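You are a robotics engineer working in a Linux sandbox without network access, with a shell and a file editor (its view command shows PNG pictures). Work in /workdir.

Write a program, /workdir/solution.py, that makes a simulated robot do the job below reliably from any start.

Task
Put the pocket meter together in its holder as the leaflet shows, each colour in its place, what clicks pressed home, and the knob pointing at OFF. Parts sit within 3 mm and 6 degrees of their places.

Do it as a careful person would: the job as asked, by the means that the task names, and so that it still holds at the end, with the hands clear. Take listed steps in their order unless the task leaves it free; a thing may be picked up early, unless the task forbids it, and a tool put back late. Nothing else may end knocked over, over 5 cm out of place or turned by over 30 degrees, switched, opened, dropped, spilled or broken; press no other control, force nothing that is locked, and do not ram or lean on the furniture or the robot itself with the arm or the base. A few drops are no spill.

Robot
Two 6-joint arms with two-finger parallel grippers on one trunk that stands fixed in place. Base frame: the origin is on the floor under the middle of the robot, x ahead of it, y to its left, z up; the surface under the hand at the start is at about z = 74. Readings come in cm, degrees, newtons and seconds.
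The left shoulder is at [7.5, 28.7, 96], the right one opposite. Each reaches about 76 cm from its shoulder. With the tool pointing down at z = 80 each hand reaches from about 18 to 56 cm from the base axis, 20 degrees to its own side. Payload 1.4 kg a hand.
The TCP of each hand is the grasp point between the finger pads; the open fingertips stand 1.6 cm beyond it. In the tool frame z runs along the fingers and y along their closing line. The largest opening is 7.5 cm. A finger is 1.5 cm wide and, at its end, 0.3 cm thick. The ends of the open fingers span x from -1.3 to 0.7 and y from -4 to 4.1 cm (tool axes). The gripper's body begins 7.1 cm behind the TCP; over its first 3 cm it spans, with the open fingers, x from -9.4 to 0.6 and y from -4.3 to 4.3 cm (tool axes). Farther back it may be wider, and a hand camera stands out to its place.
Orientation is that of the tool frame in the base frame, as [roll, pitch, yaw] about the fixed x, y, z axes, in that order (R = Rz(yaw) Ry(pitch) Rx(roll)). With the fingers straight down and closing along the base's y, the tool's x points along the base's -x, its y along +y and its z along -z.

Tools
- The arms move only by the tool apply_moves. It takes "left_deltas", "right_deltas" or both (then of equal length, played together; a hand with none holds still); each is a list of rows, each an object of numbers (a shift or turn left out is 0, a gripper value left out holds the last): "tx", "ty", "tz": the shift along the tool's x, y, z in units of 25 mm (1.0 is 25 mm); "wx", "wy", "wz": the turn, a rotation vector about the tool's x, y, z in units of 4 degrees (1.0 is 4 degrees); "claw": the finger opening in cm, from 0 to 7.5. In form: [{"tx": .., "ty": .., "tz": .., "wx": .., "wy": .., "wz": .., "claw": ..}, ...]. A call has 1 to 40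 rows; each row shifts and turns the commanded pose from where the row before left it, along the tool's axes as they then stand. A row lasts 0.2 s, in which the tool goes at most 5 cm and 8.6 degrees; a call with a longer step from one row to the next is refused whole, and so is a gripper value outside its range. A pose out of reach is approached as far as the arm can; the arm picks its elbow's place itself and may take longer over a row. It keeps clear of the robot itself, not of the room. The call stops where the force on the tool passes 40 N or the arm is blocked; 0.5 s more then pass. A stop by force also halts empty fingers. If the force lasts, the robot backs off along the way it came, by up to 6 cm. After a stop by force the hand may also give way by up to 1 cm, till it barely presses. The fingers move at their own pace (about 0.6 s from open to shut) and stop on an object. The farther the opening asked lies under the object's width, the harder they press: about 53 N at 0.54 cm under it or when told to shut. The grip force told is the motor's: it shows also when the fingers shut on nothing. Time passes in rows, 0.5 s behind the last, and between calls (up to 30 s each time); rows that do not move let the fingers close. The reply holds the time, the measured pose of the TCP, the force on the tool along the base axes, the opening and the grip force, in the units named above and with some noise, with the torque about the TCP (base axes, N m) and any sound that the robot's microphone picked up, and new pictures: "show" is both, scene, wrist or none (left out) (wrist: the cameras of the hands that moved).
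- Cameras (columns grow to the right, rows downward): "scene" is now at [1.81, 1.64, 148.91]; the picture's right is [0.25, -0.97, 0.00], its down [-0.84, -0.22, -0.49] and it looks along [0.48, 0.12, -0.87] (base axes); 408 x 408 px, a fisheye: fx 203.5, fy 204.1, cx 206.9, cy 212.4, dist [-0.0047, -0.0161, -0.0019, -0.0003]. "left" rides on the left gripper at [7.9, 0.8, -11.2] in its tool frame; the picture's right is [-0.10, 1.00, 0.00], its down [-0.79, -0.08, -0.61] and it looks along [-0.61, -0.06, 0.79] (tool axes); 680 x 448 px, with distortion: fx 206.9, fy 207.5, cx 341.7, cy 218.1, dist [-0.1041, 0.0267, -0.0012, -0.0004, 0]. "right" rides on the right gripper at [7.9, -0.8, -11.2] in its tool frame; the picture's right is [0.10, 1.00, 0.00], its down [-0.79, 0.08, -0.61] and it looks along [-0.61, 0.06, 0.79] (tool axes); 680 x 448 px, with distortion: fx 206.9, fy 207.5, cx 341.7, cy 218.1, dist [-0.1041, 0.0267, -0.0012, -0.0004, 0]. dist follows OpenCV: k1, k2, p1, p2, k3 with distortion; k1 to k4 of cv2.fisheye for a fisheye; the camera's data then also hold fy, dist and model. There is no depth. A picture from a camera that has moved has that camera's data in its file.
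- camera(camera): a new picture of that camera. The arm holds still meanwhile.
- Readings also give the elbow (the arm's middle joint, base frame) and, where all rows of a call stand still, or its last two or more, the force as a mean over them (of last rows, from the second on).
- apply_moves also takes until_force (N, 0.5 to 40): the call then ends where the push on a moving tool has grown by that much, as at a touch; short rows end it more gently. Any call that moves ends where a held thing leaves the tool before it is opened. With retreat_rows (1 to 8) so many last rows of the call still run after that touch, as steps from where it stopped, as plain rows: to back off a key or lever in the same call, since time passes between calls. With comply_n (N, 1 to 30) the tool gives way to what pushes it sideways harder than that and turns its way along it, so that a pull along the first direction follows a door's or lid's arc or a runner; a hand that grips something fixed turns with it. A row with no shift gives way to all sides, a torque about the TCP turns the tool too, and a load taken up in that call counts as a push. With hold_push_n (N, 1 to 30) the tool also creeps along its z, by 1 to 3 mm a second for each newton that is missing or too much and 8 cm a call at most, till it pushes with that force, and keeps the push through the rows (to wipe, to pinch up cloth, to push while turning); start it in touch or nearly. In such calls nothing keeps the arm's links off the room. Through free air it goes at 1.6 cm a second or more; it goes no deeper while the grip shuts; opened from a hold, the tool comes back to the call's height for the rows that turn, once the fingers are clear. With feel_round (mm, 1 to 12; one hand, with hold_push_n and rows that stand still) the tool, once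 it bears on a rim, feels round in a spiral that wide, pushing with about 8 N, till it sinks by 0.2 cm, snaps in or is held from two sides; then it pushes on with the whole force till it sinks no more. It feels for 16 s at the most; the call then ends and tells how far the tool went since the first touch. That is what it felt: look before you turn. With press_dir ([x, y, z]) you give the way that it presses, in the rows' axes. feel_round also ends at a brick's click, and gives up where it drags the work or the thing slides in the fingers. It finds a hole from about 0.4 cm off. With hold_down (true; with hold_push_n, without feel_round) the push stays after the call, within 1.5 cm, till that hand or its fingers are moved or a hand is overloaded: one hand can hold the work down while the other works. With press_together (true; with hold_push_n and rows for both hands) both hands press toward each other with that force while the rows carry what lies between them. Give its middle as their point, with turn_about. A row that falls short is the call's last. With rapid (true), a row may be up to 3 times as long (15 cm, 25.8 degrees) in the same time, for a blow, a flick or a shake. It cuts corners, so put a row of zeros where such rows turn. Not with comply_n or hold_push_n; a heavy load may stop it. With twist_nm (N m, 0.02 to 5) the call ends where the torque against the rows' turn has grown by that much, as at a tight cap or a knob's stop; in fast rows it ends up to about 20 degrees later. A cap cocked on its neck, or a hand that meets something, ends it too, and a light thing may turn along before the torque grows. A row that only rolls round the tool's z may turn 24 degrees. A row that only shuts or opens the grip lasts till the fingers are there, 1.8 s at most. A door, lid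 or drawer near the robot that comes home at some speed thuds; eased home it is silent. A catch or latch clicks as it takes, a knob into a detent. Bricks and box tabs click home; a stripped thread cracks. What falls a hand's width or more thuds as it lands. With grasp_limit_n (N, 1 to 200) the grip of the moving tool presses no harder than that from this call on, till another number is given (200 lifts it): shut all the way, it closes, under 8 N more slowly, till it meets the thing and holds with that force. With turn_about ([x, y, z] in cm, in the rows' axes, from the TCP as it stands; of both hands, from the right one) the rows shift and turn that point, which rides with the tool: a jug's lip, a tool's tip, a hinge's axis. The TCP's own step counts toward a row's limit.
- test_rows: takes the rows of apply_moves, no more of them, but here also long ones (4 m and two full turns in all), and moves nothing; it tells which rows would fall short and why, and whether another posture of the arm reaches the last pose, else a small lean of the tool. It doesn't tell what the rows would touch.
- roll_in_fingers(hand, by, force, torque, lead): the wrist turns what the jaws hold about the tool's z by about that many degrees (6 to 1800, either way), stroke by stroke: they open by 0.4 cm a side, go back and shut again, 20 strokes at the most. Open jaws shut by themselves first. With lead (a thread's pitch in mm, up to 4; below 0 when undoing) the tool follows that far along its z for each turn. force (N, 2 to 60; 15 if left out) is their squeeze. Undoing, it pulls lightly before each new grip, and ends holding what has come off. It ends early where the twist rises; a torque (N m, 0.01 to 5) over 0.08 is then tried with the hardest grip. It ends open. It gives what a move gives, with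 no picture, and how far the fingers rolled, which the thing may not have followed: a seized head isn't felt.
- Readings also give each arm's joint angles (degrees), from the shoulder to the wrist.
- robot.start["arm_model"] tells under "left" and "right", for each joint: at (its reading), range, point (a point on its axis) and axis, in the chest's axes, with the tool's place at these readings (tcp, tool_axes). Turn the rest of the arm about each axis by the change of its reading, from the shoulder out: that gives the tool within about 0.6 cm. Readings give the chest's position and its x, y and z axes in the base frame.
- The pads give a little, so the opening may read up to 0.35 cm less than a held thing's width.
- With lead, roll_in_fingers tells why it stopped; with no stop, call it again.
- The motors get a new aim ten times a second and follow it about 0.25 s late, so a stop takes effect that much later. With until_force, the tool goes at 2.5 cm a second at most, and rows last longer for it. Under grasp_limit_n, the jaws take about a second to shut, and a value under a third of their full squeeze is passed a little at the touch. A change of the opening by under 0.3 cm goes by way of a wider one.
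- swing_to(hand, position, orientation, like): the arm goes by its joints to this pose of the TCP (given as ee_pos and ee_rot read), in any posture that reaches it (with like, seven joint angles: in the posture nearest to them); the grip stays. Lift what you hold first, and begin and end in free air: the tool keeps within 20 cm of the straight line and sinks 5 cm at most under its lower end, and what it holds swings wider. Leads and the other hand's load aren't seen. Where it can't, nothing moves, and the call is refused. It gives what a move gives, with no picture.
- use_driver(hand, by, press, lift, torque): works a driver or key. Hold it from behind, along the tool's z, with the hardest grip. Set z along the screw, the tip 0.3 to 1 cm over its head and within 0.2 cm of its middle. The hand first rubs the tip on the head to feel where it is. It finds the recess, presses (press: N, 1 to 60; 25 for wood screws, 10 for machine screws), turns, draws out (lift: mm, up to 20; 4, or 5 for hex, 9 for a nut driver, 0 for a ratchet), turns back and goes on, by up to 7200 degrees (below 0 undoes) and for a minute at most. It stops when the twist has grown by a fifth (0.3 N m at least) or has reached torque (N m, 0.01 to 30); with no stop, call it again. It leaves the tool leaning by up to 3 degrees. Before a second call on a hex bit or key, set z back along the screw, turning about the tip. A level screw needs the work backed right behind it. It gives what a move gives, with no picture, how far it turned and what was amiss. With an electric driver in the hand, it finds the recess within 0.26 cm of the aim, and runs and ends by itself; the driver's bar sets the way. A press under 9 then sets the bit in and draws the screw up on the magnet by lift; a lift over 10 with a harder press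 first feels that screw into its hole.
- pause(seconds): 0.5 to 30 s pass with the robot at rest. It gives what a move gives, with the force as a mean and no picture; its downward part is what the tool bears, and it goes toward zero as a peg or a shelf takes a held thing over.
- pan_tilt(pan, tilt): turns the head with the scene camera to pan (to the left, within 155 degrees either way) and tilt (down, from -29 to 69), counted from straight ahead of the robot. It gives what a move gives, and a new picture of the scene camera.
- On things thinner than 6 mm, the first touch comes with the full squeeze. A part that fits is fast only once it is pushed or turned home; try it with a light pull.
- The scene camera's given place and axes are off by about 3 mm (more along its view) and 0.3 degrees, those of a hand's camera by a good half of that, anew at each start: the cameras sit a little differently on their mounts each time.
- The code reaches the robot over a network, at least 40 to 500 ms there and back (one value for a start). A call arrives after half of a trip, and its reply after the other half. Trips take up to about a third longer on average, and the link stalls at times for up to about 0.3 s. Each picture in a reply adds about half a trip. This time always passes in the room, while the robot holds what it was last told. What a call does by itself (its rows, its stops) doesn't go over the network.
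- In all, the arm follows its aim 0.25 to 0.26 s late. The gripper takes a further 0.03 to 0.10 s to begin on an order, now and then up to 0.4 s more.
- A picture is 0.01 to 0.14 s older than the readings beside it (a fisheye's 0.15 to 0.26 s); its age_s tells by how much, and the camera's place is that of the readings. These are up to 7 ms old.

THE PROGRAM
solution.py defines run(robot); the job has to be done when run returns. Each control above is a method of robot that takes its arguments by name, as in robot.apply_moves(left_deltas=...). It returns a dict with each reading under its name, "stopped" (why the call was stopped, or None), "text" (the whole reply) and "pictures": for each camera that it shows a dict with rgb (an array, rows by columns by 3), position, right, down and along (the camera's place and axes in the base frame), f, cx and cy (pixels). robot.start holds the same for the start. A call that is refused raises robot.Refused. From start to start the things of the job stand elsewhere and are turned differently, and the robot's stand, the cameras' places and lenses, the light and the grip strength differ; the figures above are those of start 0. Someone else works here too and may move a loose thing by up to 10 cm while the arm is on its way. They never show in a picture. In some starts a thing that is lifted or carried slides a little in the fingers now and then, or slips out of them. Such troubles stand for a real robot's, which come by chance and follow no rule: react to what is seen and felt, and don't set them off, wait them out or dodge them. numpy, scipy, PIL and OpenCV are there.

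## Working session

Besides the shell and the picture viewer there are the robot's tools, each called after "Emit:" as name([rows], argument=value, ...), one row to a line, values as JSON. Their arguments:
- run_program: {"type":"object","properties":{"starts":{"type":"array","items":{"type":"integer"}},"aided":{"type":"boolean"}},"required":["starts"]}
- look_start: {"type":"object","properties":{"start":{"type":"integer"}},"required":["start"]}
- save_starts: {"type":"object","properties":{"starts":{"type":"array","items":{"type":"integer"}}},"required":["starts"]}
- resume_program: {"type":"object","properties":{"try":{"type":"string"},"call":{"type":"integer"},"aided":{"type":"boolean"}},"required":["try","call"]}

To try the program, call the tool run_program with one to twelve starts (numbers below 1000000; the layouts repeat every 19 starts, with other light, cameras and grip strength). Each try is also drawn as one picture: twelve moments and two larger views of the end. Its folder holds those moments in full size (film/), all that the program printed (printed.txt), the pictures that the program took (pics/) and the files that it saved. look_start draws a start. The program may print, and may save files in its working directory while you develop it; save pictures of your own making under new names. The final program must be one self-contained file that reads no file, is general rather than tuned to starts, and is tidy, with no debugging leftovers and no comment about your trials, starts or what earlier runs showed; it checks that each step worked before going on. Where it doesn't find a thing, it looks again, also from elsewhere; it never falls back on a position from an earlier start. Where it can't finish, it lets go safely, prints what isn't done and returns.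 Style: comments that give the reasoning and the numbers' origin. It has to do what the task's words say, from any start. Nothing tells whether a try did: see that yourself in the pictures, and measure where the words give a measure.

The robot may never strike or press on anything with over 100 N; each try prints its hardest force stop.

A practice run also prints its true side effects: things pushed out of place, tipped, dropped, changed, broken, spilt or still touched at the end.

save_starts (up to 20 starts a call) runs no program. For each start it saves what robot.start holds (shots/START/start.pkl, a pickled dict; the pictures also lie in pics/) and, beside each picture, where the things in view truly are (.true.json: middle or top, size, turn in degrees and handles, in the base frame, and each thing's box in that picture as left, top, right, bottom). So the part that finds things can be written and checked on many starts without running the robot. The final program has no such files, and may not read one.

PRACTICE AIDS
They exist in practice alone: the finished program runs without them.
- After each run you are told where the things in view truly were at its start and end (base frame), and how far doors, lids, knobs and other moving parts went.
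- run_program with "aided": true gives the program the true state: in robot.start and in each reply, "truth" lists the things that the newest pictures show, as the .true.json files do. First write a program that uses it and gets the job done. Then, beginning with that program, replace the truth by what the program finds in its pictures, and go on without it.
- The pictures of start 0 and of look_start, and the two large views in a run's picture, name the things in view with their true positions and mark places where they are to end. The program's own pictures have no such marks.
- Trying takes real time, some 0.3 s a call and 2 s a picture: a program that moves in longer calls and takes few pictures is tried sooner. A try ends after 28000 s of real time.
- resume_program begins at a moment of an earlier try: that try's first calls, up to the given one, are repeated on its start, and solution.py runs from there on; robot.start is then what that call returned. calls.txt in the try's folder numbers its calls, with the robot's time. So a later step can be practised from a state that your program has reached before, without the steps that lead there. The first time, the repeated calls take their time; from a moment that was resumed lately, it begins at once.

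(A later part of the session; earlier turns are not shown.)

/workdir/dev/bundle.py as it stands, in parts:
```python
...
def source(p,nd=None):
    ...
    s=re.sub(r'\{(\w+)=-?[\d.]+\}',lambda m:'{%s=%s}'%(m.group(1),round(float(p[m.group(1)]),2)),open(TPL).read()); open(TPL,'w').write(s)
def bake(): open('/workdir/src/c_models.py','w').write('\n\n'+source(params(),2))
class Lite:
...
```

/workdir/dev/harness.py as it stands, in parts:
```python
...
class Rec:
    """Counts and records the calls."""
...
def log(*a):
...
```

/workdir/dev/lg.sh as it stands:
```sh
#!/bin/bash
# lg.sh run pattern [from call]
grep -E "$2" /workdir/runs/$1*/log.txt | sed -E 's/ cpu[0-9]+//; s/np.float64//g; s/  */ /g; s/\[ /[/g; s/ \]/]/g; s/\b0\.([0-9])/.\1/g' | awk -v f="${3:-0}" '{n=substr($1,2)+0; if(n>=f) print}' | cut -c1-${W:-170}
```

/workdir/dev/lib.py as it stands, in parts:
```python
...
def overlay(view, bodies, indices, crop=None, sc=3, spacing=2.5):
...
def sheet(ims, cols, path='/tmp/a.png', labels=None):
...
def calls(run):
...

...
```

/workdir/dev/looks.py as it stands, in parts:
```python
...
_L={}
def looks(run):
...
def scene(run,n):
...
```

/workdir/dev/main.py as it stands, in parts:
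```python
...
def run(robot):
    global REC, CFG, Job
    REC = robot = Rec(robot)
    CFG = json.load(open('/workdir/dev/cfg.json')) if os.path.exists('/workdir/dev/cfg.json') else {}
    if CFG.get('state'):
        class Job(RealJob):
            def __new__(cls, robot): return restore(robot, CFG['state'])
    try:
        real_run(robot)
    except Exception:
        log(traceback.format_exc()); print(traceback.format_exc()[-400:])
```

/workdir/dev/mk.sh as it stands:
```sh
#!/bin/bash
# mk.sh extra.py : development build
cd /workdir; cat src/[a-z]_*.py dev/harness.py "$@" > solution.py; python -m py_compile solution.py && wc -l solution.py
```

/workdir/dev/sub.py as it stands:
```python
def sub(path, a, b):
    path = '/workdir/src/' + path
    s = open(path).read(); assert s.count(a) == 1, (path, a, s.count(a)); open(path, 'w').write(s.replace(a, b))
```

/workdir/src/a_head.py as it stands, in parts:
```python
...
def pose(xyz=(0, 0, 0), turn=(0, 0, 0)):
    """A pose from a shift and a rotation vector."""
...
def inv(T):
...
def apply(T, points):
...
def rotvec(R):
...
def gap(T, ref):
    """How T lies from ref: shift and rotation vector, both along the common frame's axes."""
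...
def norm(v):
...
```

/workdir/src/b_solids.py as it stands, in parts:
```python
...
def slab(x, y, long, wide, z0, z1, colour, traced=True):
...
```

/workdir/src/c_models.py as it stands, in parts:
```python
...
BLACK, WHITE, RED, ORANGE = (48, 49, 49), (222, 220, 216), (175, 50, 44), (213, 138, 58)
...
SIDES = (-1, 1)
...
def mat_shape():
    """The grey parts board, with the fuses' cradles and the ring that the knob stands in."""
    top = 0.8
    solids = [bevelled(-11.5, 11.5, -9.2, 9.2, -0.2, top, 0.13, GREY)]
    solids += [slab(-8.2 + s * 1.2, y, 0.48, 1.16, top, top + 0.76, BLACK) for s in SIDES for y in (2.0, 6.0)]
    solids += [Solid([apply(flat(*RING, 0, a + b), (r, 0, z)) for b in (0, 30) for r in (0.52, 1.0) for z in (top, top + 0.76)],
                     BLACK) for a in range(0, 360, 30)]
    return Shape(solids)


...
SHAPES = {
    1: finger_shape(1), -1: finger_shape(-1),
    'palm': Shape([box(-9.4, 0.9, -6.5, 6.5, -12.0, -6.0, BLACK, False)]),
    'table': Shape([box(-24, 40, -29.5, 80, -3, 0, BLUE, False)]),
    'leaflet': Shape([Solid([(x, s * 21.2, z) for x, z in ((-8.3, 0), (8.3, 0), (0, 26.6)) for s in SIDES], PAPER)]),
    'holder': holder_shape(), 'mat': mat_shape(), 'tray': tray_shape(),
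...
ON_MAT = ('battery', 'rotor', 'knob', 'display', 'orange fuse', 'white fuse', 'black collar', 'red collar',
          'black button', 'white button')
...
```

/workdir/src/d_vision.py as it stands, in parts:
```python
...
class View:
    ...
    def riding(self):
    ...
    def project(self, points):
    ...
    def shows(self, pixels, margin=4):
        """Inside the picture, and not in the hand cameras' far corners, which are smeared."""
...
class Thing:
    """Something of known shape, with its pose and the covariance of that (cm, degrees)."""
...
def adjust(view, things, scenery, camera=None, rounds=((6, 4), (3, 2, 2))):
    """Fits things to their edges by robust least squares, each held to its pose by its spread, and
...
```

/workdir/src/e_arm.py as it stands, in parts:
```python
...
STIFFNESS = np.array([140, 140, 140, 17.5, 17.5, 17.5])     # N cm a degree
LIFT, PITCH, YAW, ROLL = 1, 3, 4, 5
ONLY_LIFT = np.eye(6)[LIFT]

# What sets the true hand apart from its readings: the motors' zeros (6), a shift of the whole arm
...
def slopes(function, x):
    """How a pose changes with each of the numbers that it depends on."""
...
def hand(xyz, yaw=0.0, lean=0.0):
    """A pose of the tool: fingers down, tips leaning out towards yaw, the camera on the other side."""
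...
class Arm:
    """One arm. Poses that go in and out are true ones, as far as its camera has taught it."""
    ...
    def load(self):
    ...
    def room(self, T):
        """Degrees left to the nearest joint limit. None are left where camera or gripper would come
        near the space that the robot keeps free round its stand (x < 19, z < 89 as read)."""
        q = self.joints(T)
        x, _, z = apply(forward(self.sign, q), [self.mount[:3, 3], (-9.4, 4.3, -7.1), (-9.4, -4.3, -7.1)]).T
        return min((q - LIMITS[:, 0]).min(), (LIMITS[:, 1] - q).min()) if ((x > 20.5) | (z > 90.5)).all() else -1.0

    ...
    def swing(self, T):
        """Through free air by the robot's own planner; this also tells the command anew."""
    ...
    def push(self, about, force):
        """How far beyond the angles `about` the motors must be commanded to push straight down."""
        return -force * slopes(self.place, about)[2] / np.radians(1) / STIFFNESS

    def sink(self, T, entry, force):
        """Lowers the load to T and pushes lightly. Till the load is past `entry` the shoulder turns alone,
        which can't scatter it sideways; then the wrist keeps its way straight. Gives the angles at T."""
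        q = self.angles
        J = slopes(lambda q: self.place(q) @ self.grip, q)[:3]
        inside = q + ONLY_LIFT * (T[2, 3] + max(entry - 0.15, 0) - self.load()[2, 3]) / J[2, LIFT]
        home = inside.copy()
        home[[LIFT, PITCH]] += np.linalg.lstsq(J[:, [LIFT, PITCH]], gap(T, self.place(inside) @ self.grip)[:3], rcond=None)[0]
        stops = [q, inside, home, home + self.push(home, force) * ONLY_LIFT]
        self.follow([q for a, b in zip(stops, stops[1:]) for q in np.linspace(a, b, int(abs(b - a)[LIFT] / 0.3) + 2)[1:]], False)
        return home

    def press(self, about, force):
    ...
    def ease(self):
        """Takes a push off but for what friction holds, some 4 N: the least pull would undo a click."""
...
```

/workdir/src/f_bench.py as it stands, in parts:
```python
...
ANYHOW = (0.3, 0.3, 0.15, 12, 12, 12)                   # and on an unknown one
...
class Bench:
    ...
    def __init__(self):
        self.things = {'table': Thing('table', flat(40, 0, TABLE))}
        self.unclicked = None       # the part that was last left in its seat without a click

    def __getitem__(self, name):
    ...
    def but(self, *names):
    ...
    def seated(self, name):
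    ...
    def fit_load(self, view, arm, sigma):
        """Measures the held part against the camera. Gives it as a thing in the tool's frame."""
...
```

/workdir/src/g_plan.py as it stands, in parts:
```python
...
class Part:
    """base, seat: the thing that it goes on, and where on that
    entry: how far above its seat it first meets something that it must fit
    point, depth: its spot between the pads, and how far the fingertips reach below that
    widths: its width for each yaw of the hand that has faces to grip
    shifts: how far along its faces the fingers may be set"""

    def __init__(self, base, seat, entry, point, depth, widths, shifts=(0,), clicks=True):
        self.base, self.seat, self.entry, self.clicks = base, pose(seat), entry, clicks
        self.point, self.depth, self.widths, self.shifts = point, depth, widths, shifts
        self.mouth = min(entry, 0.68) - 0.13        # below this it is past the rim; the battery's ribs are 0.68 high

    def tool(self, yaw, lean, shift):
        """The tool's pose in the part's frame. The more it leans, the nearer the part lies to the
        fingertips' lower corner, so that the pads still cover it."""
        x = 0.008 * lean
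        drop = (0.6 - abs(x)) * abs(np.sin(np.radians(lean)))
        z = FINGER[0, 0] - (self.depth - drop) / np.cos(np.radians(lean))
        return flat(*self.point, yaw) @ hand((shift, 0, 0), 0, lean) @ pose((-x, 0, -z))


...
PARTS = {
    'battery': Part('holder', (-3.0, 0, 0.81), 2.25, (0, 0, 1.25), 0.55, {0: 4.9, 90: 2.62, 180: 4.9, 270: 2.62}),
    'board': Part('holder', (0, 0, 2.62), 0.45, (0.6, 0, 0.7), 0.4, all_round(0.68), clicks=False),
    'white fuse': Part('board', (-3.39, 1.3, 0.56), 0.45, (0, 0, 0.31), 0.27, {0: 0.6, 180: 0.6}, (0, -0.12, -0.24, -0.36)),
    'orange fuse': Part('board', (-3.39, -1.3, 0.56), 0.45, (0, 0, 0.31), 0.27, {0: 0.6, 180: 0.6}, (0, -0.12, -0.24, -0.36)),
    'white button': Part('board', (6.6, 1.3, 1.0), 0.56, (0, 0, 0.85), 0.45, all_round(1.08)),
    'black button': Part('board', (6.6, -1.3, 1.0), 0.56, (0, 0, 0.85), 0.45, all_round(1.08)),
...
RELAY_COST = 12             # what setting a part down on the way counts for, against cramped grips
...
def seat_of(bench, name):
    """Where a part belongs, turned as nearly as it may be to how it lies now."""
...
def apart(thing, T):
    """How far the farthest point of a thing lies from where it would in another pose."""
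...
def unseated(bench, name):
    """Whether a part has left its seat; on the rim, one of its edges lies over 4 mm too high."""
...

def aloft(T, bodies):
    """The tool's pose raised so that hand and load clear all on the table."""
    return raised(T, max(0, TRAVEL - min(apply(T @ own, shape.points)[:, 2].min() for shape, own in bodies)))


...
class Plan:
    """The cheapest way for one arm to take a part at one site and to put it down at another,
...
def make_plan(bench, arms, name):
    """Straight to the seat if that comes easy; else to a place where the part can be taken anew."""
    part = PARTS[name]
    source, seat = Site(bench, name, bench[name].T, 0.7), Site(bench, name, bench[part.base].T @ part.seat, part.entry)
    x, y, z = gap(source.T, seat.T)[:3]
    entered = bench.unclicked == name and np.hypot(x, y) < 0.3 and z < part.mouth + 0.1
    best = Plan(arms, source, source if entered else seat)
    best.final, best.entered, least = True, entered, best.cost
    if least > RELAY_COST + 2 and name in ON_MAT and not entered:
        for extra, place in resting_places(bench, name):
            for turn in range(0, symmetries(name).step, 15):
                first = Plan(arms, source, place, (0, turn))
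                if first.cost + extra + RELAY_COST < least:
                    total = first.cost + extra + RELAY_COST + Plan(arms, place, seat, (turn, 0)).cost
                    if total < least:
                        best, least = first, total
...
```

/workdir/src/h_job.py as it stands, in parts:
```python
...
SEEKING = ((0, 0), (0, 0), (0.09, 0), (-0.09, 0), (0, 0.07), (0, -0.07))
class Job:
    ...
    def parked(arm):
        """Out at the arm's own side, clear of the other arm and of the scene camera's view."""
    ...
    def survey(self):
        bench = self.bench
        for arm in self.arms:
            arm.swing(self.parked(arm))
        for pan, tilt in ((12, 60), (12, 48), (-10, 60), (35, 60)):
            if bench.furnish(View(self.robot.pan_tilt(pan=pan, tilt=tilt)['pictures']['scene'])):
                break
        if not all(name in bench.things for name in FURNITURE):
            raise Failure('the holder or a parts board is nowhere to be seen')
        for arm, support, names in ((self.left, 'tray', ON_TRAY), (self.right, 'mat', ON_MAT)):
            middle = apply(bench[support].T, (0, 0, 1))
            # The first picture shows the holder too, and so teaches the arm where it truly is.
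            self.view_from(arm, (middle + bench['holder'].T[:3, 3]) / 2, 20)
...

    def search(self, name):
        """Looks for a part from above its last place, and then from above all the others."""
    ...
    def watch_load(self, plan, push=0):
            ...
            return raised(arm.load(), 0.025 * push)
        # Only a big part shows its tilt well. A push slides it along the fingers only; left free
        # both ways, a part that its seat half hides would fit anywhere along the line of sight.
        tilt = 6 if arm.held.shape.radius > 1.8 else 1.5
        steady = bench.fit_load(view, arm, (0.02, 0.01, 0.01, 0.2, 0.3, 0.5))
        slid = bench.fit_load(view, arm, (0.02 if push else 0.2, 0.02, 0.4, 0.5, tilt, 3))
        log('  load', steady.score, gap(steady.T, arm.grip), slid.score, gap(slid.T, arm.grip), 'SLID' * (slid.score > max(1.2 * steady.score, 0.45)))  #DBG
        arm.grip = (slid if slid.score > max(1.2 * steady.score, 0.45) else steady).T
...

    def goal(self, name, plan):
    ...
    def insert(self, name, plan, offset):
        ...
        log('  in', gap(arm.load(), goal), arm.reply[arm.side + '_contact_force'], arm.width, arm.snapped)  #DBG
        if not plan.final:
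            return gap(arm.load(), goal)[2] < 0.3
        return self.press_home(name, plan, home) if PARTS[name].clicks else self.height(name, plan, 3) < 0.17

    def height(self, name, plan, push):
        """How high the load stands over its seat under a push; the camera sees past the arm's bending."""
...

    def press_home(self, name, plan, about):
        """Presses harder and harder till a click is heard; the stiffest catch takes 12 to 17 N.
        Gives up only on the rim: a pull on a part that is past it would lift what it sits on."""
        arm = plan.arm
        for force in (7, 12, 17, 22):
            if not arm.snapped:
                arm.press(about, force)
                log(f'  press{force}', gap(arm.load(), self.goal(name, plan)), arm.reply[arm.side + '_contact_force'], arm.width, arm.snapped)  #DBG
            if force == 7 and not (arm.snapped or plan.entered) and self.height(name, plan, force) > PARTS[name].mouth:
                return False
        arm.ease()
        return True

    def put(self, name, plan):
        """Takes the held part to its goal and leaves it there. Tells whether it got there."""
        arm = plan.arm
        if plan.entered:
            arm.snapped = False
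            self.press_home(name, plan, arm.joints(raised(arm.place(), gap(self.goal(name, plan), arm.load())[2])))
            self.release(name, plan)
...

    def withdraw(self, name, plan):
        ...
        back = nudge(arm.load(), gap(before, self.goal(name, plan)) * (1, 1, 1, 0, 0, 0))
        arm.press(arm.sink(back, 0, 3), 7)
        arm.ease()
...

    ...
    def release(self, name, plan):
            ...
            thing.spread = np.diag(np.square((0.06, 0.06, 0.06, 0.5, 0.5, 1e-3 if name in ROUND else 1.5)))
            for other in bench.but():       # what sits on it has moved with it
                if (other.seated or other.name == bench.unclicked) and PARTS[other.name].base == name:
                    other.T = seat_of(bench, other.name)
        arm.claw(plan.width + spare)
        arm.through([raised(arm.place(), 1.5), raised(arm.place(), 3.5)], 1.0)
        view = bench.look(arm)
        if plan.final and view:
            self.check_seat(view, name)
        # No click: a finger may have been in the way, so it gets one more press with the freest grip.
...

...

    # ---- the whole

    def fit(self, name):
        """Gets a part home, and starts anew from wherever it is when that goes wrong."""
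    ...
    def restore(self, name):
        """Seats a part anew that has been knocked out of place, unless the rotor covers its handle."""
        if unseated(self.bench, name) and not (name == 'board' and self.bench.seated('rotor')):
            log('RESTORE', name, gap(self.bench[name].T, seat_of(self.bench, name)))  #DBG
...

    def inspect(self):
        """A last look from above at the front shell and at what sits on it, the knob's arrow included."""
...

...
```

View /tmp/a.png

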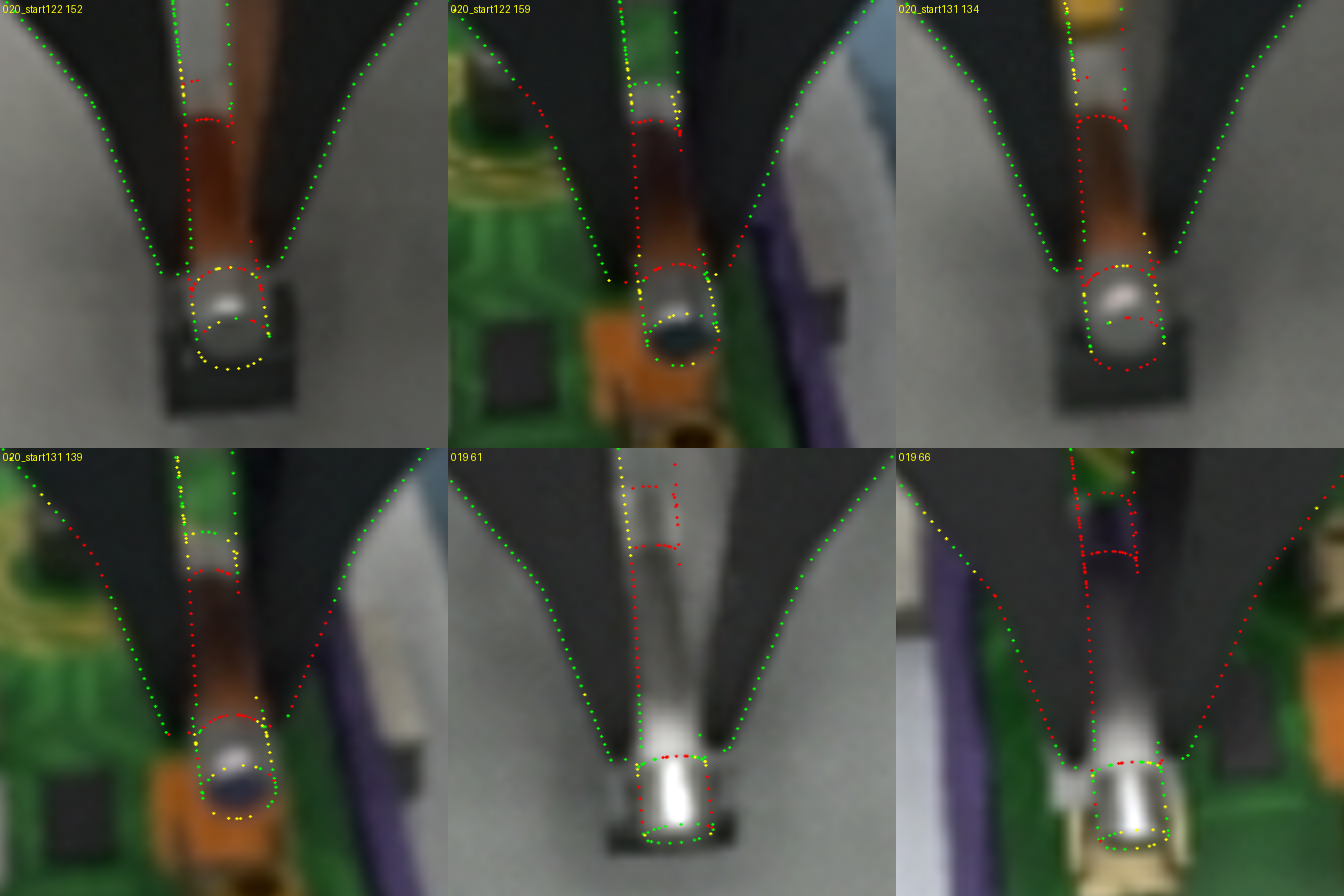

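```bash
cd /workdir && export OMP_NUM_THREADS=1 OPENBLAS_NUM_THREADS=1 && cat > dev/t_cradle.py <<'E'
exec(open('/workdir/dev/looks.py').read())
c=[]
for run in ('020_start122','020_start131','017_start20','017_start24'):
    for n,L in looks(run).items():
        if 'mat' not in L['things'] or not L['things'].get('white fuse',(0,0))[1]: continue
        v,b,a,tool=scene(run,n); P=apply(b['mat'].T,(-7.0,2.0,1.5)); px=v.project(P); d=norm(P-v.T[:3,3])
        if v.shows(px,40) and d<15: c.append((d,run,n))
c.sort(); ims=[];lab=[]
for d,run,n in c[:12:2]:
    v,b,a,tool=scene(run,n); px=v.project(apply(b['mat'].T,(-8.2,2.0,1.3))).astype(int); h=32
    ims.append(overlay(v,[(SHAPES['mat'],b['mat'].T)]+v.riding(),[0],(px[0]-h,px[1]-h,px[0]+h,px[1]+h),7)); lab.append(f'{run} {n} {d:.0f} {apply(inv(b["mat"].T),v.T[:3,3]).round()}')
sheet(ims,3,labels=lab)
E
python dev/t_cradle.py
```

```text
(no output)
```

View /tmp/a.png

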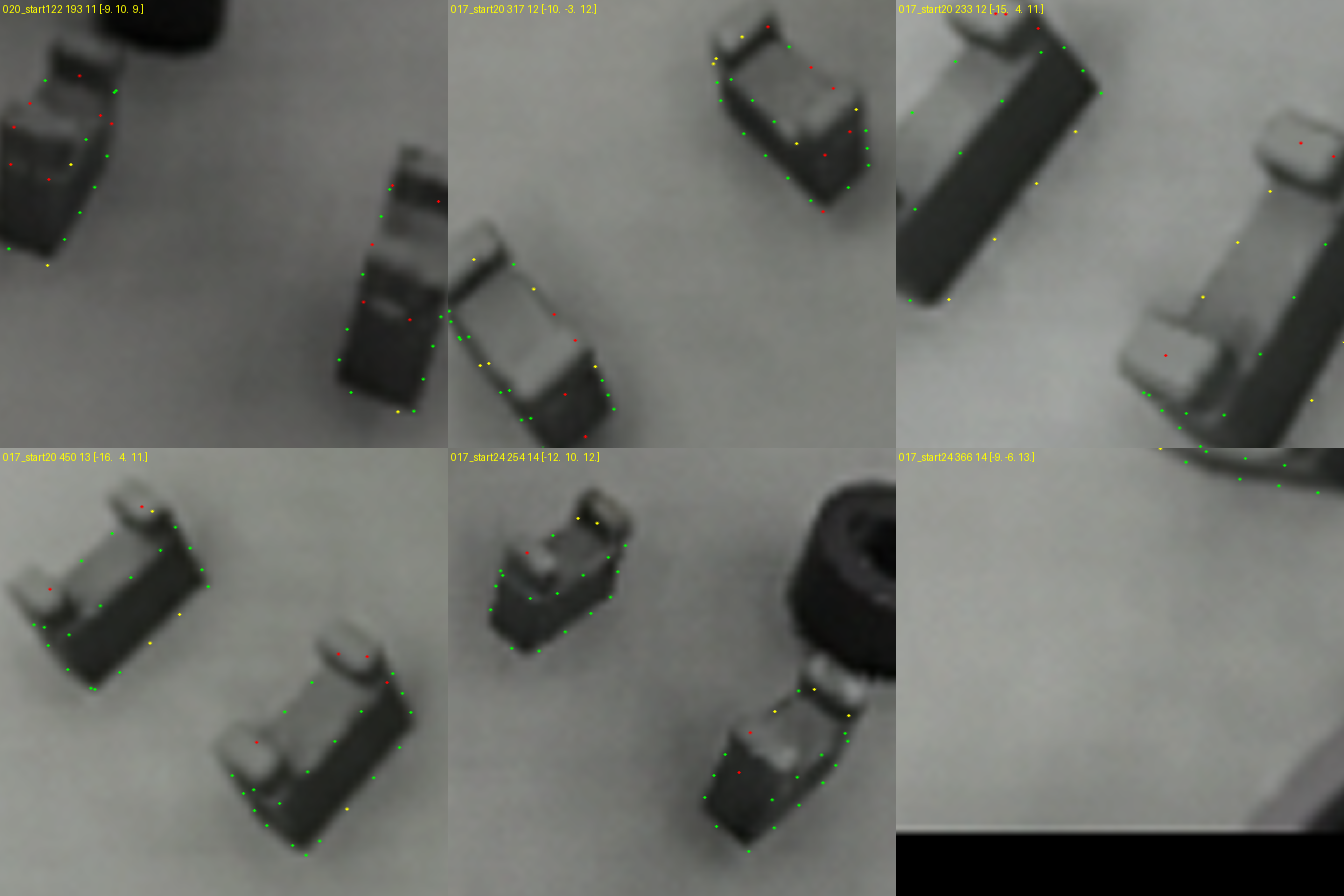

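```bash
cd /workdir && ls dev; grep -l test_rows dev/* ; for r in runs/01[0-9]_* runs/020*; do c=$(grep -c "out of reach" $r/log.txt 2>/dev/null); [ "$c" != 0 ] && echo $r $c; done; grep -h "out of reach" runs/015_start33/log.txt runs/016*/log.txt | head -3 | cut -c1-400
```

```text
base.py
bundle.py
c_models_old.py
cfg.json
cmds.py
colours.py
d_vision_old.py
e1.py
e10.py
e2.py
e3.py
e4.py
e5.py
e6.py
e7.py
e8.py
e9.py
fit004.pkl
fit004.py
harness.py
ins.py
kin.py
lg.sh
lib.py
looks.py
main.py
mk.sh
models.tpl
pics.py
poses004.pkl
replay.py
show.py
sub.py
t_cradle.py
t_fuse.py
t_plan.py
t_survey.py
th004.py
zoom.py
dev/e10.py
dev/e6.py
dev/e7.py
dev/harness.py
runs/015_start21 1
runs/015_start33 1
runs/018_start33 24
[108 293s cpu67] EXTRA {'left hand out of reach, approached as far as the arm can': "row 1 (row 1: the arm would meet the robot's body; short by 0.6 cm and 0.0 degrees)"}
```

```bash
cd /workdir && cat dev/e10.py; ls runs/016*/; head -c 1500 runs/016_start22/log.txt; W=200 dev/lg.sh 018_start33 'out of reach' | head -2
```

```text
def run(robot):
    global REC
    REC = robot = Rec(robot)
    try:
        L, R = Arm(robot, 'left'), Arm(robot, 'right')
        R.swing(Job.parked(R))
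        T = hand((42, 10, 93), -30, 12)
        L.swing(T)
        q0 = inverse(1, L.aim)
        d = np.array([0.3, 0.3, 0.5, -0.6, 0.3, 0.3])
        def go(qs, tag):
            L.send([forward(1, q) for q in qs]); log(tag, qs[-1] - L.q)
        if start_number() == 3:
            for rep in range(2):
                go([q0 - 8 * d] * 2, 'back')
                for k in range(24): go([q0 + k * d], 'A')
            for k in range(10): go([q0 + 23 * d], 'still')
            for k in range(5):
                L.take(robot.pause(seconds=2)); log('pause', q0 + 23 * d - L.q)
            go([q0 - 8 * d] * 2, 'back')
            for k in range(14): go([q0 + (k - 1 + (j + 1) / 8) * d for j in range(8)], 'C')
        else:
            def rows(a, b):
                s = inv(a) @ b
                return dict(zip(('tx', 'ty', 'tz', 'wx', 'wy', 'wz'), map(float, np.r_[s[:3, 3] / 2.5, rotvec(s) / 4])))
            for y in (-6, 6, 18):
                for yaw in (-150, -120, -90, -60, -30, 0, 30, 60, 90):
                    for lean in (-24, 0, 24):
                        a, b = hand((40, y, 77), yaw, lean), hand((16, y, 77), yaw, lean)
                        mid = hand((40, y, 85), yaw / 2 - 15, lean)
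                        r = robot.test_rows(left_deltas=[rows(L.aim, mid), rows(mid, a), rows(a, b)])
                        log('T', y, yaw, lean, r['text'].replace('\n', ' | ')[:400])
    except Exception:
        log(traceback.format_exc()); print(traceback.format_exc()[-300:])
runs/016_start22/:
calls.pkl
calls.txt
film
film.png
log.txt
pics
printed.txt
solution.py

runs/016_start3/:
calls.pkl
calls.txt
film
film.png
log.txt
pics
printed.txt
solution.py
[0 0s cpu2] mount left [  8.15   0.89 -11.33] 0.77
[0 0s cpu2] mount right [  7.75  -0.76 -11.17] 0.81
[3 3s cpu2] T -6 -150 -24 left hand would fall short: row 1, 2, 3 (row 1: joint 4 at its end (1 is at the shoulder); short by 9.8 cm and 37.0 degrees; no clear posture reaches the last pose from here)
[4 3s cpu2] T -6 -150 0 left hand would fall short: row 1, 3 (row 1: joint 4 at its end (1 is at the shoulder); short by 1.1 cm and 4.0 degrees; no clear posture reaches the last pose from here)
[5 3s cpu2] T -6 -150 24 left hand would fall short: row 3 (row 3: the arm would meet the robot's body; short by 9.1 cm and 0.0 degrees; no clear posture reaches the last pose from here)
[6 3s cpu2] T -6 -120 -24 left hand would fall short: row 1, 2, 3 (row 1: joint 4 at its end (1 is at the shoulder); short by 10.1 cm and 31.0 degrees; no clear posture reaches the last pose from here)
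[7 3s cpu2] T -6 -120 0 left hand would fall short: row 1, 2, 3 (row 1: joint 4 at its end (1 is at the shoulder); short by 2.3 cm and 6.0 degrees; no clear posture reaches the last pose from here)
[8 3s cpu2] T -6 -120 24 left hand would fall short: row 3 (row 3: the arm would meet the robot's body; short by 9.0 cm and 0.0 degrees; no clear posture reaches the last pose from here)
[9 3s cpu2] T -6 -90 -24 left hand would fall short: row 1, 2, 3 (row 1: joint 4 at its end (1 is at the shoulder); short by 10.4 cm and 27.0 degrees; no clear posture reaches the last pose from here)
[10 3s cpu2] T -6 -90 0 le[129 305s] EXTRA {'right hand out of reach, approached as far as the arm can': 'row 1 (row 1: joint 4 at its end (1 is at the shoulder); short by 1.5 cm and 5.0 degrees)'}
[129 305s] INTERRUPTED battery a pose was out of reach
```

```bash
cd /workdir && cat > dev/e11.py <<'E'
def run(robot):
    global REC
    REC = robot = Rec(robot)
    try:
        L, R = Arm(robot, 'left'), Arm(robot, 'right')
        def rows(a, b):
            s = inv(a) @ b
            return dict(zip(('tx', 'ty', 'tz', 'wx', 'wy', 'wz'), map(float, np.r_[s[:3, 3] / 2.5, rotvec(s) / 4])))
        for A, B in ((L, R), (R, L)):
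            B.swing(Job.parked(B)); A.swing(hand((36, 0, 93), -30 * A.sign, 12))
            for y in (-7, 1):
                for yaw in (0, -176, -90, 90):
                    if A is R and yaw == -176: yaw = 176
                    if yaw == 90 * A.sign: continue
                    for lean in ((-24, -18, -12, -6, 0, 8) if yaw == 0 else (0, 8, 16, 24, 30, 36) if abs(yaw) > 100 else (-12, 0, 12)):
                        a, b = hand((30, y, 77.3), yaw, lean), hand((16, y, 77.3), yaw, lean)
                        mid = hand((36, y, 85), yaw / 2 - 15 * A.sign, lean)
                        r = robot.test_rows(**{A.side + '_deltas': [rows(A.aim, mid), rows(mid, a), rows(a, b)]})
                        ok = [x for x in np.arange(16, 30.1, .25) if A.room(hand((x, y, 77.3), yaw, lean)) > 0]
                        log('T', A.side, y, yaw, lean, 'rule', (min(ok), max(ok)) if ok else None, 'room', round(A.room(hand((25.6, y, 77.3), yaw, lean))), r['text'].replace('\n', ' | ')[:400])
    except Exception:
        log(traceback.format_exc()); print(traceback.format_exc()[-300:])
E
bash dev/mk.sh dev/e11.py
```

```text
1766 solution.py
```

Emit:
run_program(starts=[3])

```text
start 3: the program ran to its end; ended at 33 s after 64 calls; force stops 0; side effects: none; picture: runs/021_start3/film.png
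truly, at the start (base frame, cm): meter board middle [41.2, 27.0, 77.1], turned -104.0 degrees; display block middle [51.7, -11.2, 75.5], turned 10.0 degrees; switch rotor middle [51.0, -6.8, 75.5], turned 7.0 degrees; block battery middle [43.1, -0.4, 75.6], turned 59.0 degrees; white fuse middle [33.9, -1.8, 75.9], turned -88.0 degrees; orange fuse middle [33.8, 2.2, 75.9], turned -88.0 degrees; white button middle [33.6, -10.4, 75.5], turned -88.0 degrees; black button middle [33.5, -6.2, 75.5], turned -88.0 degrees; meter front shell middle [43.3, 35.4, 75.7], turned -104.0 degrees; range knob middle [44.4, -9.0, 76.0], turned -88.0 degrees; black socket collar middle [36.8, -10.5, 75.3], turned -164.0 degrees; red socket collar middle [51.9, 3.5, 75.3], turned 53.0 degrees; parts board middle [42.2, -3.5, 75.0], turned -88.0 degrees; meter back shell middle [38.5, 13.0, 75.8], turned -90.0 degrees; folded grey t-shirt middle [36.9, -33.7, 76.9], turned -89.0 degrees; folded grey t-shirt middle [37.6, -33.4, 74.9], turned -91.0 degrees
truly, at the end (base frame, cm): meter board middle [41.2, 27.0, 77.1], turned -104.0 degrees; display block middle [51.7, -11.2, 75.5], turned 10.0 degrees; switch rotor middle [51.0, -6.8, 75.5], turned 7.0 degrees; block battery middle [43.1, -0.4, 75.6], turned 59.0 degrees; white fuse middle [33.9, -1.8, 75.9], turned -88.0 degrees; orange fuse middle [33.8, 2.2, 75.9], turned -88.0 degrees; white button middle [33.6, -10.4, 75.5], turned -88.0 degrees; black button middle [33.5, -6.2, 75.5], turned -88.0 degrees; meter front shell middle [43.3, 35.4, 75.7], turned -104.0 degrees; range knob middle [44.4, -9.0, 76.0], turned -88.0 degrees; black socket collar middle [36.8, -10.5, 75.3], turned -164.0 degrees; red socket collar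 middle [51.9, 3.5, 75.3], turned 53.0 degrees; parts board middle [42.2, -3.5, 75.0], turned -88.0 degrees; meter back shell middle [38.5, 13.0, 75.8], turned -90.0 degrees; parts board middle [42.3, 31.4, 74.9], turned -104.0 degrees; red plug middle [42.5, 69.1, 74.6], turned 90.0 degrees
```

```bash
cd /workdir && python - <<'E'
import re
for l in open('runs/021_start3/log.txt'):
    m=re.search(r'T (\w+) (\S+) (\S+) (\S+) rule (.*?) room (\S+) (.*)',l)
    if not m: continue
    t=m.group(7); s=re.search(r'short: (row [\d, ]+) \(row \d: (.*?); short by (\S+) cm',t)
    rule=re.findall(r'\d+\.\d+',m.group(5).replace('float64',''))
    print(m.group(1)[0],*m.groups()[1:4],'rule',*rule,'room',m.group(6),'|',(f"{s.group(1)[4:]} {'body' if 'body' in s.group(2) else s.group(2)[:7]} {16+float(s.group(3)):.1f}") if s else 'ok')
E
```

```text
l -7 0 -24 rule 16.0 30.0 room 16 | 1, 2 joint 4 22.1
l -7 0 -18 rule 16.0 30.0 room 23 | 1, 2, 3 joint 4 21.1
l -7 0 -12 rule 26.0 30.0 room -1 | 1, 3 joint 4 19.6
l -7 0 -6 rule 27.25 30.0 room -1 | 1, 3 joint 4 17.8
l -7 0 0 rule 28.5 30.0 room -1 | 3 body 17.2
l -7 0 8 rule 30.0 30.0 room -1 | 3 body 18.2
l -7 -176 0 rule room -1 | 3 body 26.4
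l -7 -176 8 rule 29.25 30.0 room -1 | 3 body 25.4
l -7 -176 16 rule room -1 | 3 body 24.4
l -7 -176 24 rule room -1 | 2, 3 joint 6 16.8
l -7 -176 30 rule room -5 | 2, 3 joint 6 17.2
l -7 -176 36 rule room -9 | 2, 3 joint 6 17.8
l -7 -90 -12 rule 25.0 30.0 room 17 | 1, 2, 3 joint 4 20.3
l -7 -90 0 rule 25.0 30.0 room 37 | 3 body 22.7
l -7 -90 12 rule 25.0 30.0 room 55 | 3 body 22.7
l 1 0 -24 rule 16.0 30.0 room 27 | 1 joint 4 18.9
l 1 0 -18 rule 16.0 30.0 room 34 | 1, 3 joint 4 17.3
l 1 0 -12 rule 26.0 30.0 room -1 | 3 body 16.6
l 1 0 -6 rule 27.25 30.0 room -1 | 3 body 16.9
l 1 0 0 rule 28.5 30.0 room -1 | 3 body 17.2
l 1 0 8 rule 30.0 30.0 room -1 | 3 body 18.2
l 1 -176 0 rule room -1 | 3 body 26.4
l 1 -176 8 rule room -1 | 2, 3 joint 6 16.7
l 1 -176 16 rule room -1 | 2, 3 joint 6 17.2
l 1 -176 24 rule room -1 | 2, 3 joint 6 17.9
l 1 -176 30 rule room -12 | 2, 3 joint 6 18.4
l 1 -176 36 rule room -16 | 2, 3 joint 6 19.0
l 1 -90 -12 rule 25.0 30.0 room 34 | 3 body 22.7
l 1 -90 0 rule 25.0 30.0 room 49 | 3 body 22.7
l 1 -90 12 rule 25.0 30.0 room 60 | 3 body 22.7
r -7 0 -24 rule 16.0 30.0 room 32 | 1 joint 4 17.6
r -7 0 -18 rule 16.0 30.0 room 39 | 3 body 16.4
r -7 0 -12 rule 26.0 30.0 room -1 | 3 body 16.6
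r -7 0 -6 rule 27.25 30.0 room -1 | 3 body 16.9
r -7 0 0 rule 28.5 30.0 room -1 | 3 body 17.2
r -7 0 8 rule 30.0 30.0 room -1 | 3 body 18.2
r -7 176 0 rule room -1 | 2, 3 joint 6 17.0
r -7 176 8 rule room -1 | 2, 3 joint 6 17.6
r -7 176 16 rule room -1 | 2, 3 joint 6 18.1
r -7 176 24 rule room -1 | 2, 3 joint 6 18.8
r -7 176 30 rule room -19 | 2, 3 joint 6 19.4
r -7 176 36 rule room -23 | 2, 3 joint 6 20.1
r -7 90 -12 rule 25.0 30.0 room 42 | 3 body 22.7
r -7 90 0 rule 25.0 30.0 room 55 | 3 body 22.7
r -7 90 12 rule 25.0 30.0 room 48 | 3 body 22.7
r 1 0 -24 rule 16.0 30.0 room 25 | 1, 2 joint 4 19.3
r 1 0 -18 rule 16.0 30.0 room 31 | 1, 3 joint 4 18.0
r 1 0 -12 rule 26.0 30.0 room -1 | 3 body 16.6
r 1 0 -6 rule 27.25 30.0 room -1 | 3 body 16.9
r 1 0 0 rule 28.5 30.0 room -1 | 3 body 17.2
r 1 0 8 rule 30.0 30.0 room -1 | 3 body 18.2
r 1 176 0 rule room -1 | 3 body 26.4
r 1 176 8 rule room -1 | 2, 3 joint 6 16.3
r 1 176 16 rule room -1 | 2, 3 joint 6 16.9
r 1 176 24 rule room -1 | 2, 3 joint 6 17.6
r 1 176 30 rule room -10 | 2, 3 joint 6 18.1
r 1 176 36 rule room -14 | 2, 3 joint 6 18.6
r 1 90 -12 rule 25.0 30.0 room 30 | 1, 3 joint 4 16.8
r 1 90 0 rule 25.0 30.0 room 46 | 3 body 22.7
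r 1 90 12 rule 25.0 30.0 room 62 | 3 body 22.7
```

```bash
cd /workdir && python - <<'E'
import re
o={}
for l in open('runs/016_start22/log.txt'):
    m=re.search(r'T (\S+) (\S+) (\S+) (.*)',l)
    if not m: continue
    t=m.group(4); s=re.search(r'short: (row [\d, ]+) \(row \d: (.*?); short by (\S+) cm',t)
    o.setdefault((m.group(1),m.group(3)),[]).append(m.group(2)+':'+((f"{16+float(s.group(3)):.1f}" if 'body' in s.group(2) and s.group(1)=='row 3' else '-') if s else 'ok'))
for k,v in o.items(): print(k,*v)
exec(open('/workdir/dev/lib.py').read())
for run in ('015_start21','015_start33'):
  for n,name,kw,r in calls(run)[1:]:
    for k in r:
        if 'out of reach' in k: s=k.split()[0]; print(run,n,s,r[s+'_ee_pos'],r[s+'_ee_rot'],r[s+'_joint angles'],r[k][:120],len(kw[s+'_deltas']))
E
```

```text
('-6', '-24') -150:- -120:- -90:- -60:- -30:- 0:- 30:- 60:- 90:-
('-6', '0') -150:- -120:- -90:- -60:- -30:- 0:- 30:- 60:- 90:-
('-6', '24') -150:25.1 -120:25.0 -90:22.8 -60:23.5 -30:28.8 0:30.7 30:29.6 60:- 90:-
('6', '-24') -150:29.5 -120:- -90:- -60:- -30:- 0:- 30:- 60:- 90:-
('6', '0') -150:27.8 -120:26.5 -90:22.8 -60:22.2 -30:20.1 0:17.0 30:20.0 60:22.2 90:-
('6', '24') -150:- -120:25.0 -90:22.8 -60:23.5 -30:28.9 0:30.9 30:29.6 60:- 90:-
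('18', '-24') -150:29.5 -120:27.6 -90:22.5 -60:21.0 -30:- 0:- 30:18.6 60:21.3 90:22.7
('18', '0') -150:- -120:26.5 -90:22.8 -60:22.2 -30:20.0 0:17.0 30:20.0 60:22.2 90:23.0
('18', '24') -150:- -120:25.0 -90:22.8 -60:23.5 -30:28.8 0:30.9 30:29.6 60:25.5 90:-
015_start21 8 left [23.73, 25.28, 89.83] [-178.9, 11.1, 175.8] [13.4, -18.4, 0.0, 137.8, 49.4, 90.7, 9.0] row 3 (row 3: the arm would meet the robot's body; short by 0.9 cm and 0.0 degrees) 4
015_start33 108 left [25.6, -2.38, 80.35] [-179.6, 5.9, 7.8] [62.7, 32.2, 0.0, 104.3, 46.0, 84.6, -109.7] row 1 (row 1: the arm would meet the robot's body; short by 0.6 cm and 0.0 degrees) 8
```

```bash
cd /workdir && export OMP_NUM_THREADS=1 OPENBLAS_NUM_THREADS=1 && python - <<'E'
exec(open('dev/sub.py').read())
sub('e_arm.py', "(x < 19, z < 89 as read)", "(x < 19, z < 87 as read)")
sub('e_arm.py', "(z > 90.5)", "(z > 88.2)")
sub('e_arm.py', '''to push straight down."""
        return -force * slopes(self.place, about)[2] / np.radians(1) / STIFFNESS''', '''to push with a force."""
        return force @ slopes(self.place, about)[:3] / np.radians(1) / STIFFNESS''')
sub('e_arm.py', "self.push(home, force) * ONLY_LIFT", "self.push(home, force * DOWN) * ONLY_LIFT")
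sub('e_arm.py', "ONLY_LIFT = np.eye(6)[LIFT]\n", "ONLY_LIFT, DOWN = np.eye(6)[LIFT], -np.eye(3)[2]\n")
sub('c_models.py', """    solids += [slab(-8.2 + s * 1.2, y, 0.48, 1.16, top, top + 0.76, BLACK) for s in SIDES for y in (2.0, 6.0)]
""", """    for x, y in itertools.product((-9.4, -7.0), (2.0, 6.0)):
        solids += [slab(x, y, 0.48, 1.16, top, top + 0.76, BLACK)]
        solids += [slab(x, y + s * 0.47, 0.44, 0.22, top, top + 1.1, BLACK, False) for s in SIDES]
""")
sub('f_bench.py', "        self.unclicked = None       # the part that was last left in its seat without a click\n", "")
sub('g_plan.py', '''    shifts: how far along its faces the fingers may be set"""

    def __init__(self, base, seat, entry, point, depth, widths, shifts=(0,), clicks=True):
        self.base, self.seat, self.entry, self.clicks = base, pose(seat), entry, clicks
        self.point, self.depth, self.widths, self.shifts = point, depth, widths, shifts
        self.mouth = min(entry, 0.68) - 0.13        # below this it is past the rim; the battery's ribs are 0.68 high
''', '''    shifts: how far along its faces the fingers may be set
    stops: for a part that may come to rest on a stop or rib inside its seat, how high that is"""

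    def __init__(self, base, seat, entry, point, depth, widths, shifts=(0,), clicks=True, stops=0.0):
        self.base, self.seat, self.entry, self.clicks, self.stops = base, pose(seat), entry, clicks, stops
        self.point, self.depth, self.widths, self.shifts = point, depth, widths, shifts
        self.mouth = max(0.8 * entry, 1.3 * stops)      # any higher, and it is on the rim
''')
sub('g_plan.py', "{0: 4.9, 90: 2.62, 180: 4.9, 270: 2.62}),", "{0: 4.9, 90: 2.62, 180: 4.9, 270: 2.62}, stops=0.68),")
sub('g_plan.py', """    'white fuse': Part('board', (-3.39, 1.3, 0.56), 0.45, (0, 0, 0.31), 0.27, {0: 0.6, 180: 0.6}, (0, -0.12, -0.24, -0.36)),
    'orange fuse': Part('board', (-3.39, -1.3, 0.56), 0.45, (0, 0, 0.31), 0.27, {0: 0.6, 180: 0.6}, (0, -0.12, -0.24, -0.36)),
""", """    'white fuse': Part('board', (-3.39, 1.3, 0.56), 0.45, (0, 0, 0.31), 0.27, {0: 0.6, 180: 0.6}, (0, -0.1, -0.2), stops=0.42),
    'orange fuse': Part('board', (-3.39, -1.3, 0.56), 0.45, (0, 0, 0.31), 0.27, {0: 0.6, 180: 0.6}, (0, -0.1, -0.2), stops=0.42),
""")
sub('g_plan.py', '''def aloft(T, bodies):''', '''def entered(bench, name):
    """Whether a part that clicks lies past the rim of its seat, so that it only wants pressing."""
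    off = gap(bench[name].T, seat_of(bench, name))
    return PARTS[name].clicks and norm(off[:2]) < 0.35 and off[2] < PARTS[name].mouth and norm(off[3:]) < 20


def aloft(T, bodies):''')
sub('g_plan.py', """    x, y, z = gap(source.T, seat.T)[:3]
    entered = bench.unclicked == name and np.hypot(x, y) < 0.3 and z < part.mouth + 0.1
    best = Plan(arms, source, source if entered else seat)
    best.final, best.entered, least = True, entered, best.cost
    if least > RELAY_COST + 2 and name in ON_MAT and not entered:""", """    best = Plan(arms, source, source if entered(bench, name) else seat)
    best.final, best.entered, least = True, entered(bench, name), best.cost
    if least > RELAY_COST + 2 and name in ON_MAT and not best.entered:""")
sub('h_job.py', """        # Only a big part shows its tilt well. A push slides it along the fingers only; left free
        # both ways, a part that its seat half hides would fit anywhere along the line of sight.
        tilt = 6 if arm.held.shape.radius > 1.8 else 1.5
        steady = bench.fit_load(view, arm, (0.02, 0.01, 0.01, 0.2, 0.3, 0.5))
        slid = bench.fit_load(view, arm, (0.02 if push else 0.2, 0.02, 0.4, 0.5, tilt, 3))
""", """        # Only a big part shows its tilt well. A push slides it along the fingers only; given more
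        # freedom, a part that its seat half hides would fit in many a wrong pose.
        along, tilt = (0.02, 1) if push else (0.2, 6 if arm.held.shape.radius > 1.8 else 1.5)
        steady = bench.fit_load(view, arm, (0.02, 0.01, 0.01, 0.2, 0.3, 0.5))
        slid = bench.fit_load(view, arm, (along, 0.02, 0.4, 0.5, tilt, 3))
""")
a=open('src/h_job.py').read(); i=a.index("    def press_home("); j=a.index("    def put(")
sub('h_job.py', a[i:j], '''    def press_home(self, name, plan, about):
        """Presses harder and harder till a click is heard; the stiffest catch takes 12 to 17 N.
        Gives up only on the rim: a pull on a part that is past it would lift what it sits on.
        A part that may rest on a stop is shoved to and fro under little weight, till it drops off."""
        arm, part = plan.arm, PARTS[name]
        axis = self.bench[part.base].T[:3, 0]
        for down, along in [(7, 0), (12, 0), (17, 0)] + [(3, 6), (17, 1), (3, -6), (17, -1)] * bool(part.stops) + [(22, 0)]:
            if arm.snapped:
                break
            if down < 7:
                arm.ease()
            arm.press(about, down * DOWN + along * axis)
            log(f'  press{down}', gap(arm.load(), self.goal(name, plan)), arm.reply[arm.side + '_contact_force'], arm.width, arm.snapped)  #DBG
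            if down == 7 and not (arm.snapped or plan.entered) and self.height(name, plan, down) > part.mouth:
                return False
        arm.ease()
        return True

''')
sub('h_job.py', "arm.press(arm.sink(back, 0, 3), 7)", "arm.press(arm.sink(back, 0, 3), 7 * DOWN)")
sub('h_job.py', """            for other in bench.but():       # what sits on it has moved with it
                if (other.seated or other.name == bench.unclicked) and PARTS[other.name].base == name:
                    other.T = seat_of(bench, other.name)
""", "")
a=open('src/h_job.py').read(); i=a.index("        if plan.final and view:\n"); j=a.index("    # ---- the whole")
sub('h_job.py', a[i:j], '''        sure = arm.snapped or not part.clicks
        if plan.final and view:
            self.check_seat(view, name, sure)
        # No click: a finger may have been in the way, so it gets one more press with the freest grip.
        # Not every click is heard, though; after that second press the picture alone decides.
        if not (sure or plan.entered):
            bench[name].seated = False

    def check_seat(self, view, name, sure=True):
        """Counts a part as loose if a picture shows it better off its seat, or not at all. It has to
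        show that clearly, and by 3 mm, where touch or hearing said otherwise."""
        thing, seat = self.bench[name], seat_of(self.bench, name)
        home, seen = Thing(name, seat, (0.04, 0.04, 0.04, 0.3, 0.3, 1)), Thing(name, thing.T, (0.1, 0.1, 0.3, 4, 4, 4))
        for guess in (home, seen):
            adjust(view, [guess], self.bench.but(name), rounds=((5, 3), (2, 2)))
        log('SEAT', name, self.active.snapped, home.score, home.points, gap(home.T, seat), seen.score, gap(seen.T, seat))  #DBG
        far, better = (0.3, 0.1) if sure else (0.2, 0.04)
        if apart(seen, seat) > far and seen.score > home.score + better or home.points > 25 and home.score < 0.25:
            log('NOT SEATED', name)  #DBG
            thing.T, thing.spread, thing.seated = seen.T, np.diag(np.square(ANYHOW)), False

''')
a=open('src/h_job.py').read(); i=a.index("        if unseated(self.bench, name) and"); j=a.index("    def inspect(")
sub('h_job.py', a[i:j], '''        bench = self.bench
        if unseated(bench, name) and not (name == 'board' and bench.seated('rotor')):
            log('RESTORE', name, gap(bench[name].T, seat_of(bench, name)))  #DBG
            riders = [other for other, part in PARTS.items()
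                      if part.base == name and other in bench.things and (bench.seated(other) or entered(bench, other))]
            bench[name].seated = False
            self.fit(name)
            for other in riders:
                bench[other].T = seat_of(bench, other)

''')
E
bash dev/mk.sh dev/main.py; python dev/t_plan.py 4 14 2 12 16 18 8
```

```text
1793 solution.py
4 13 white f:l11.0/0 orange :l11.0/0 knob:r6.3/24
14 12 white f:l11.2/0 orange :l10.5/0
2 15 white f:l11.0/0 orange :l11.0/0 display:l4.3/30
12 23 battery:r1.0/16>[ 32 -12  75] battery:r1.0/8 white f:l10.7/8 orange :l11.2/0
16 13 white f:l11.2/0 orange :l11.2/0 display:r3.5/24 knob:l4.2/0
18 14 white f:l10.8/0 display:l5.6/30
8 35 battery:l6.2/30 orange :l3.2/8 black b:l3.1/30 display:r0.8/8>[34  3 74] display:l2.2/24 knob:r2.5/8>[ 45 -14  75] knob:l3.3/30
```

```bash
cd /workdir && python - <<'E'
exec(open('dev/sub.py').read())
sub('h_job.py', """        if not plan.final:
            return gap(arm.load(), goal)[2] < 0.3
        return self.press_home""", """        if not plan.final:
            return gap(arm.load(), goal)[2] < 0.3
        if gap(arm.load(), goal)[2] > PARTS[name].mouth:
            return False
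        return self.press_home""")
s=open('dev/main.py').read()
s=s.replace("    global REC, CFG, Job\n","    global REC, CFG, Job, SEEKING\n").replace("    if CFG.get('state'):","    if CFG.get('bias'): SEEKING = (tuple(CFG['bias']),) + SEEKING\n    if CFG.get('code'): exec(CFG['code'], globals())\n    if CFG.get('state'):")
open('dev/main.py','w').write(s)
E
echo '{"state":"/workdir/runs/020_start122/state_orange_fuse.pkl","upto":4,"bias":[0.16,0]}' > dev/cfg.json; bash dev/mk.sh dev/main.py
```

```text
1797 solution.py
```

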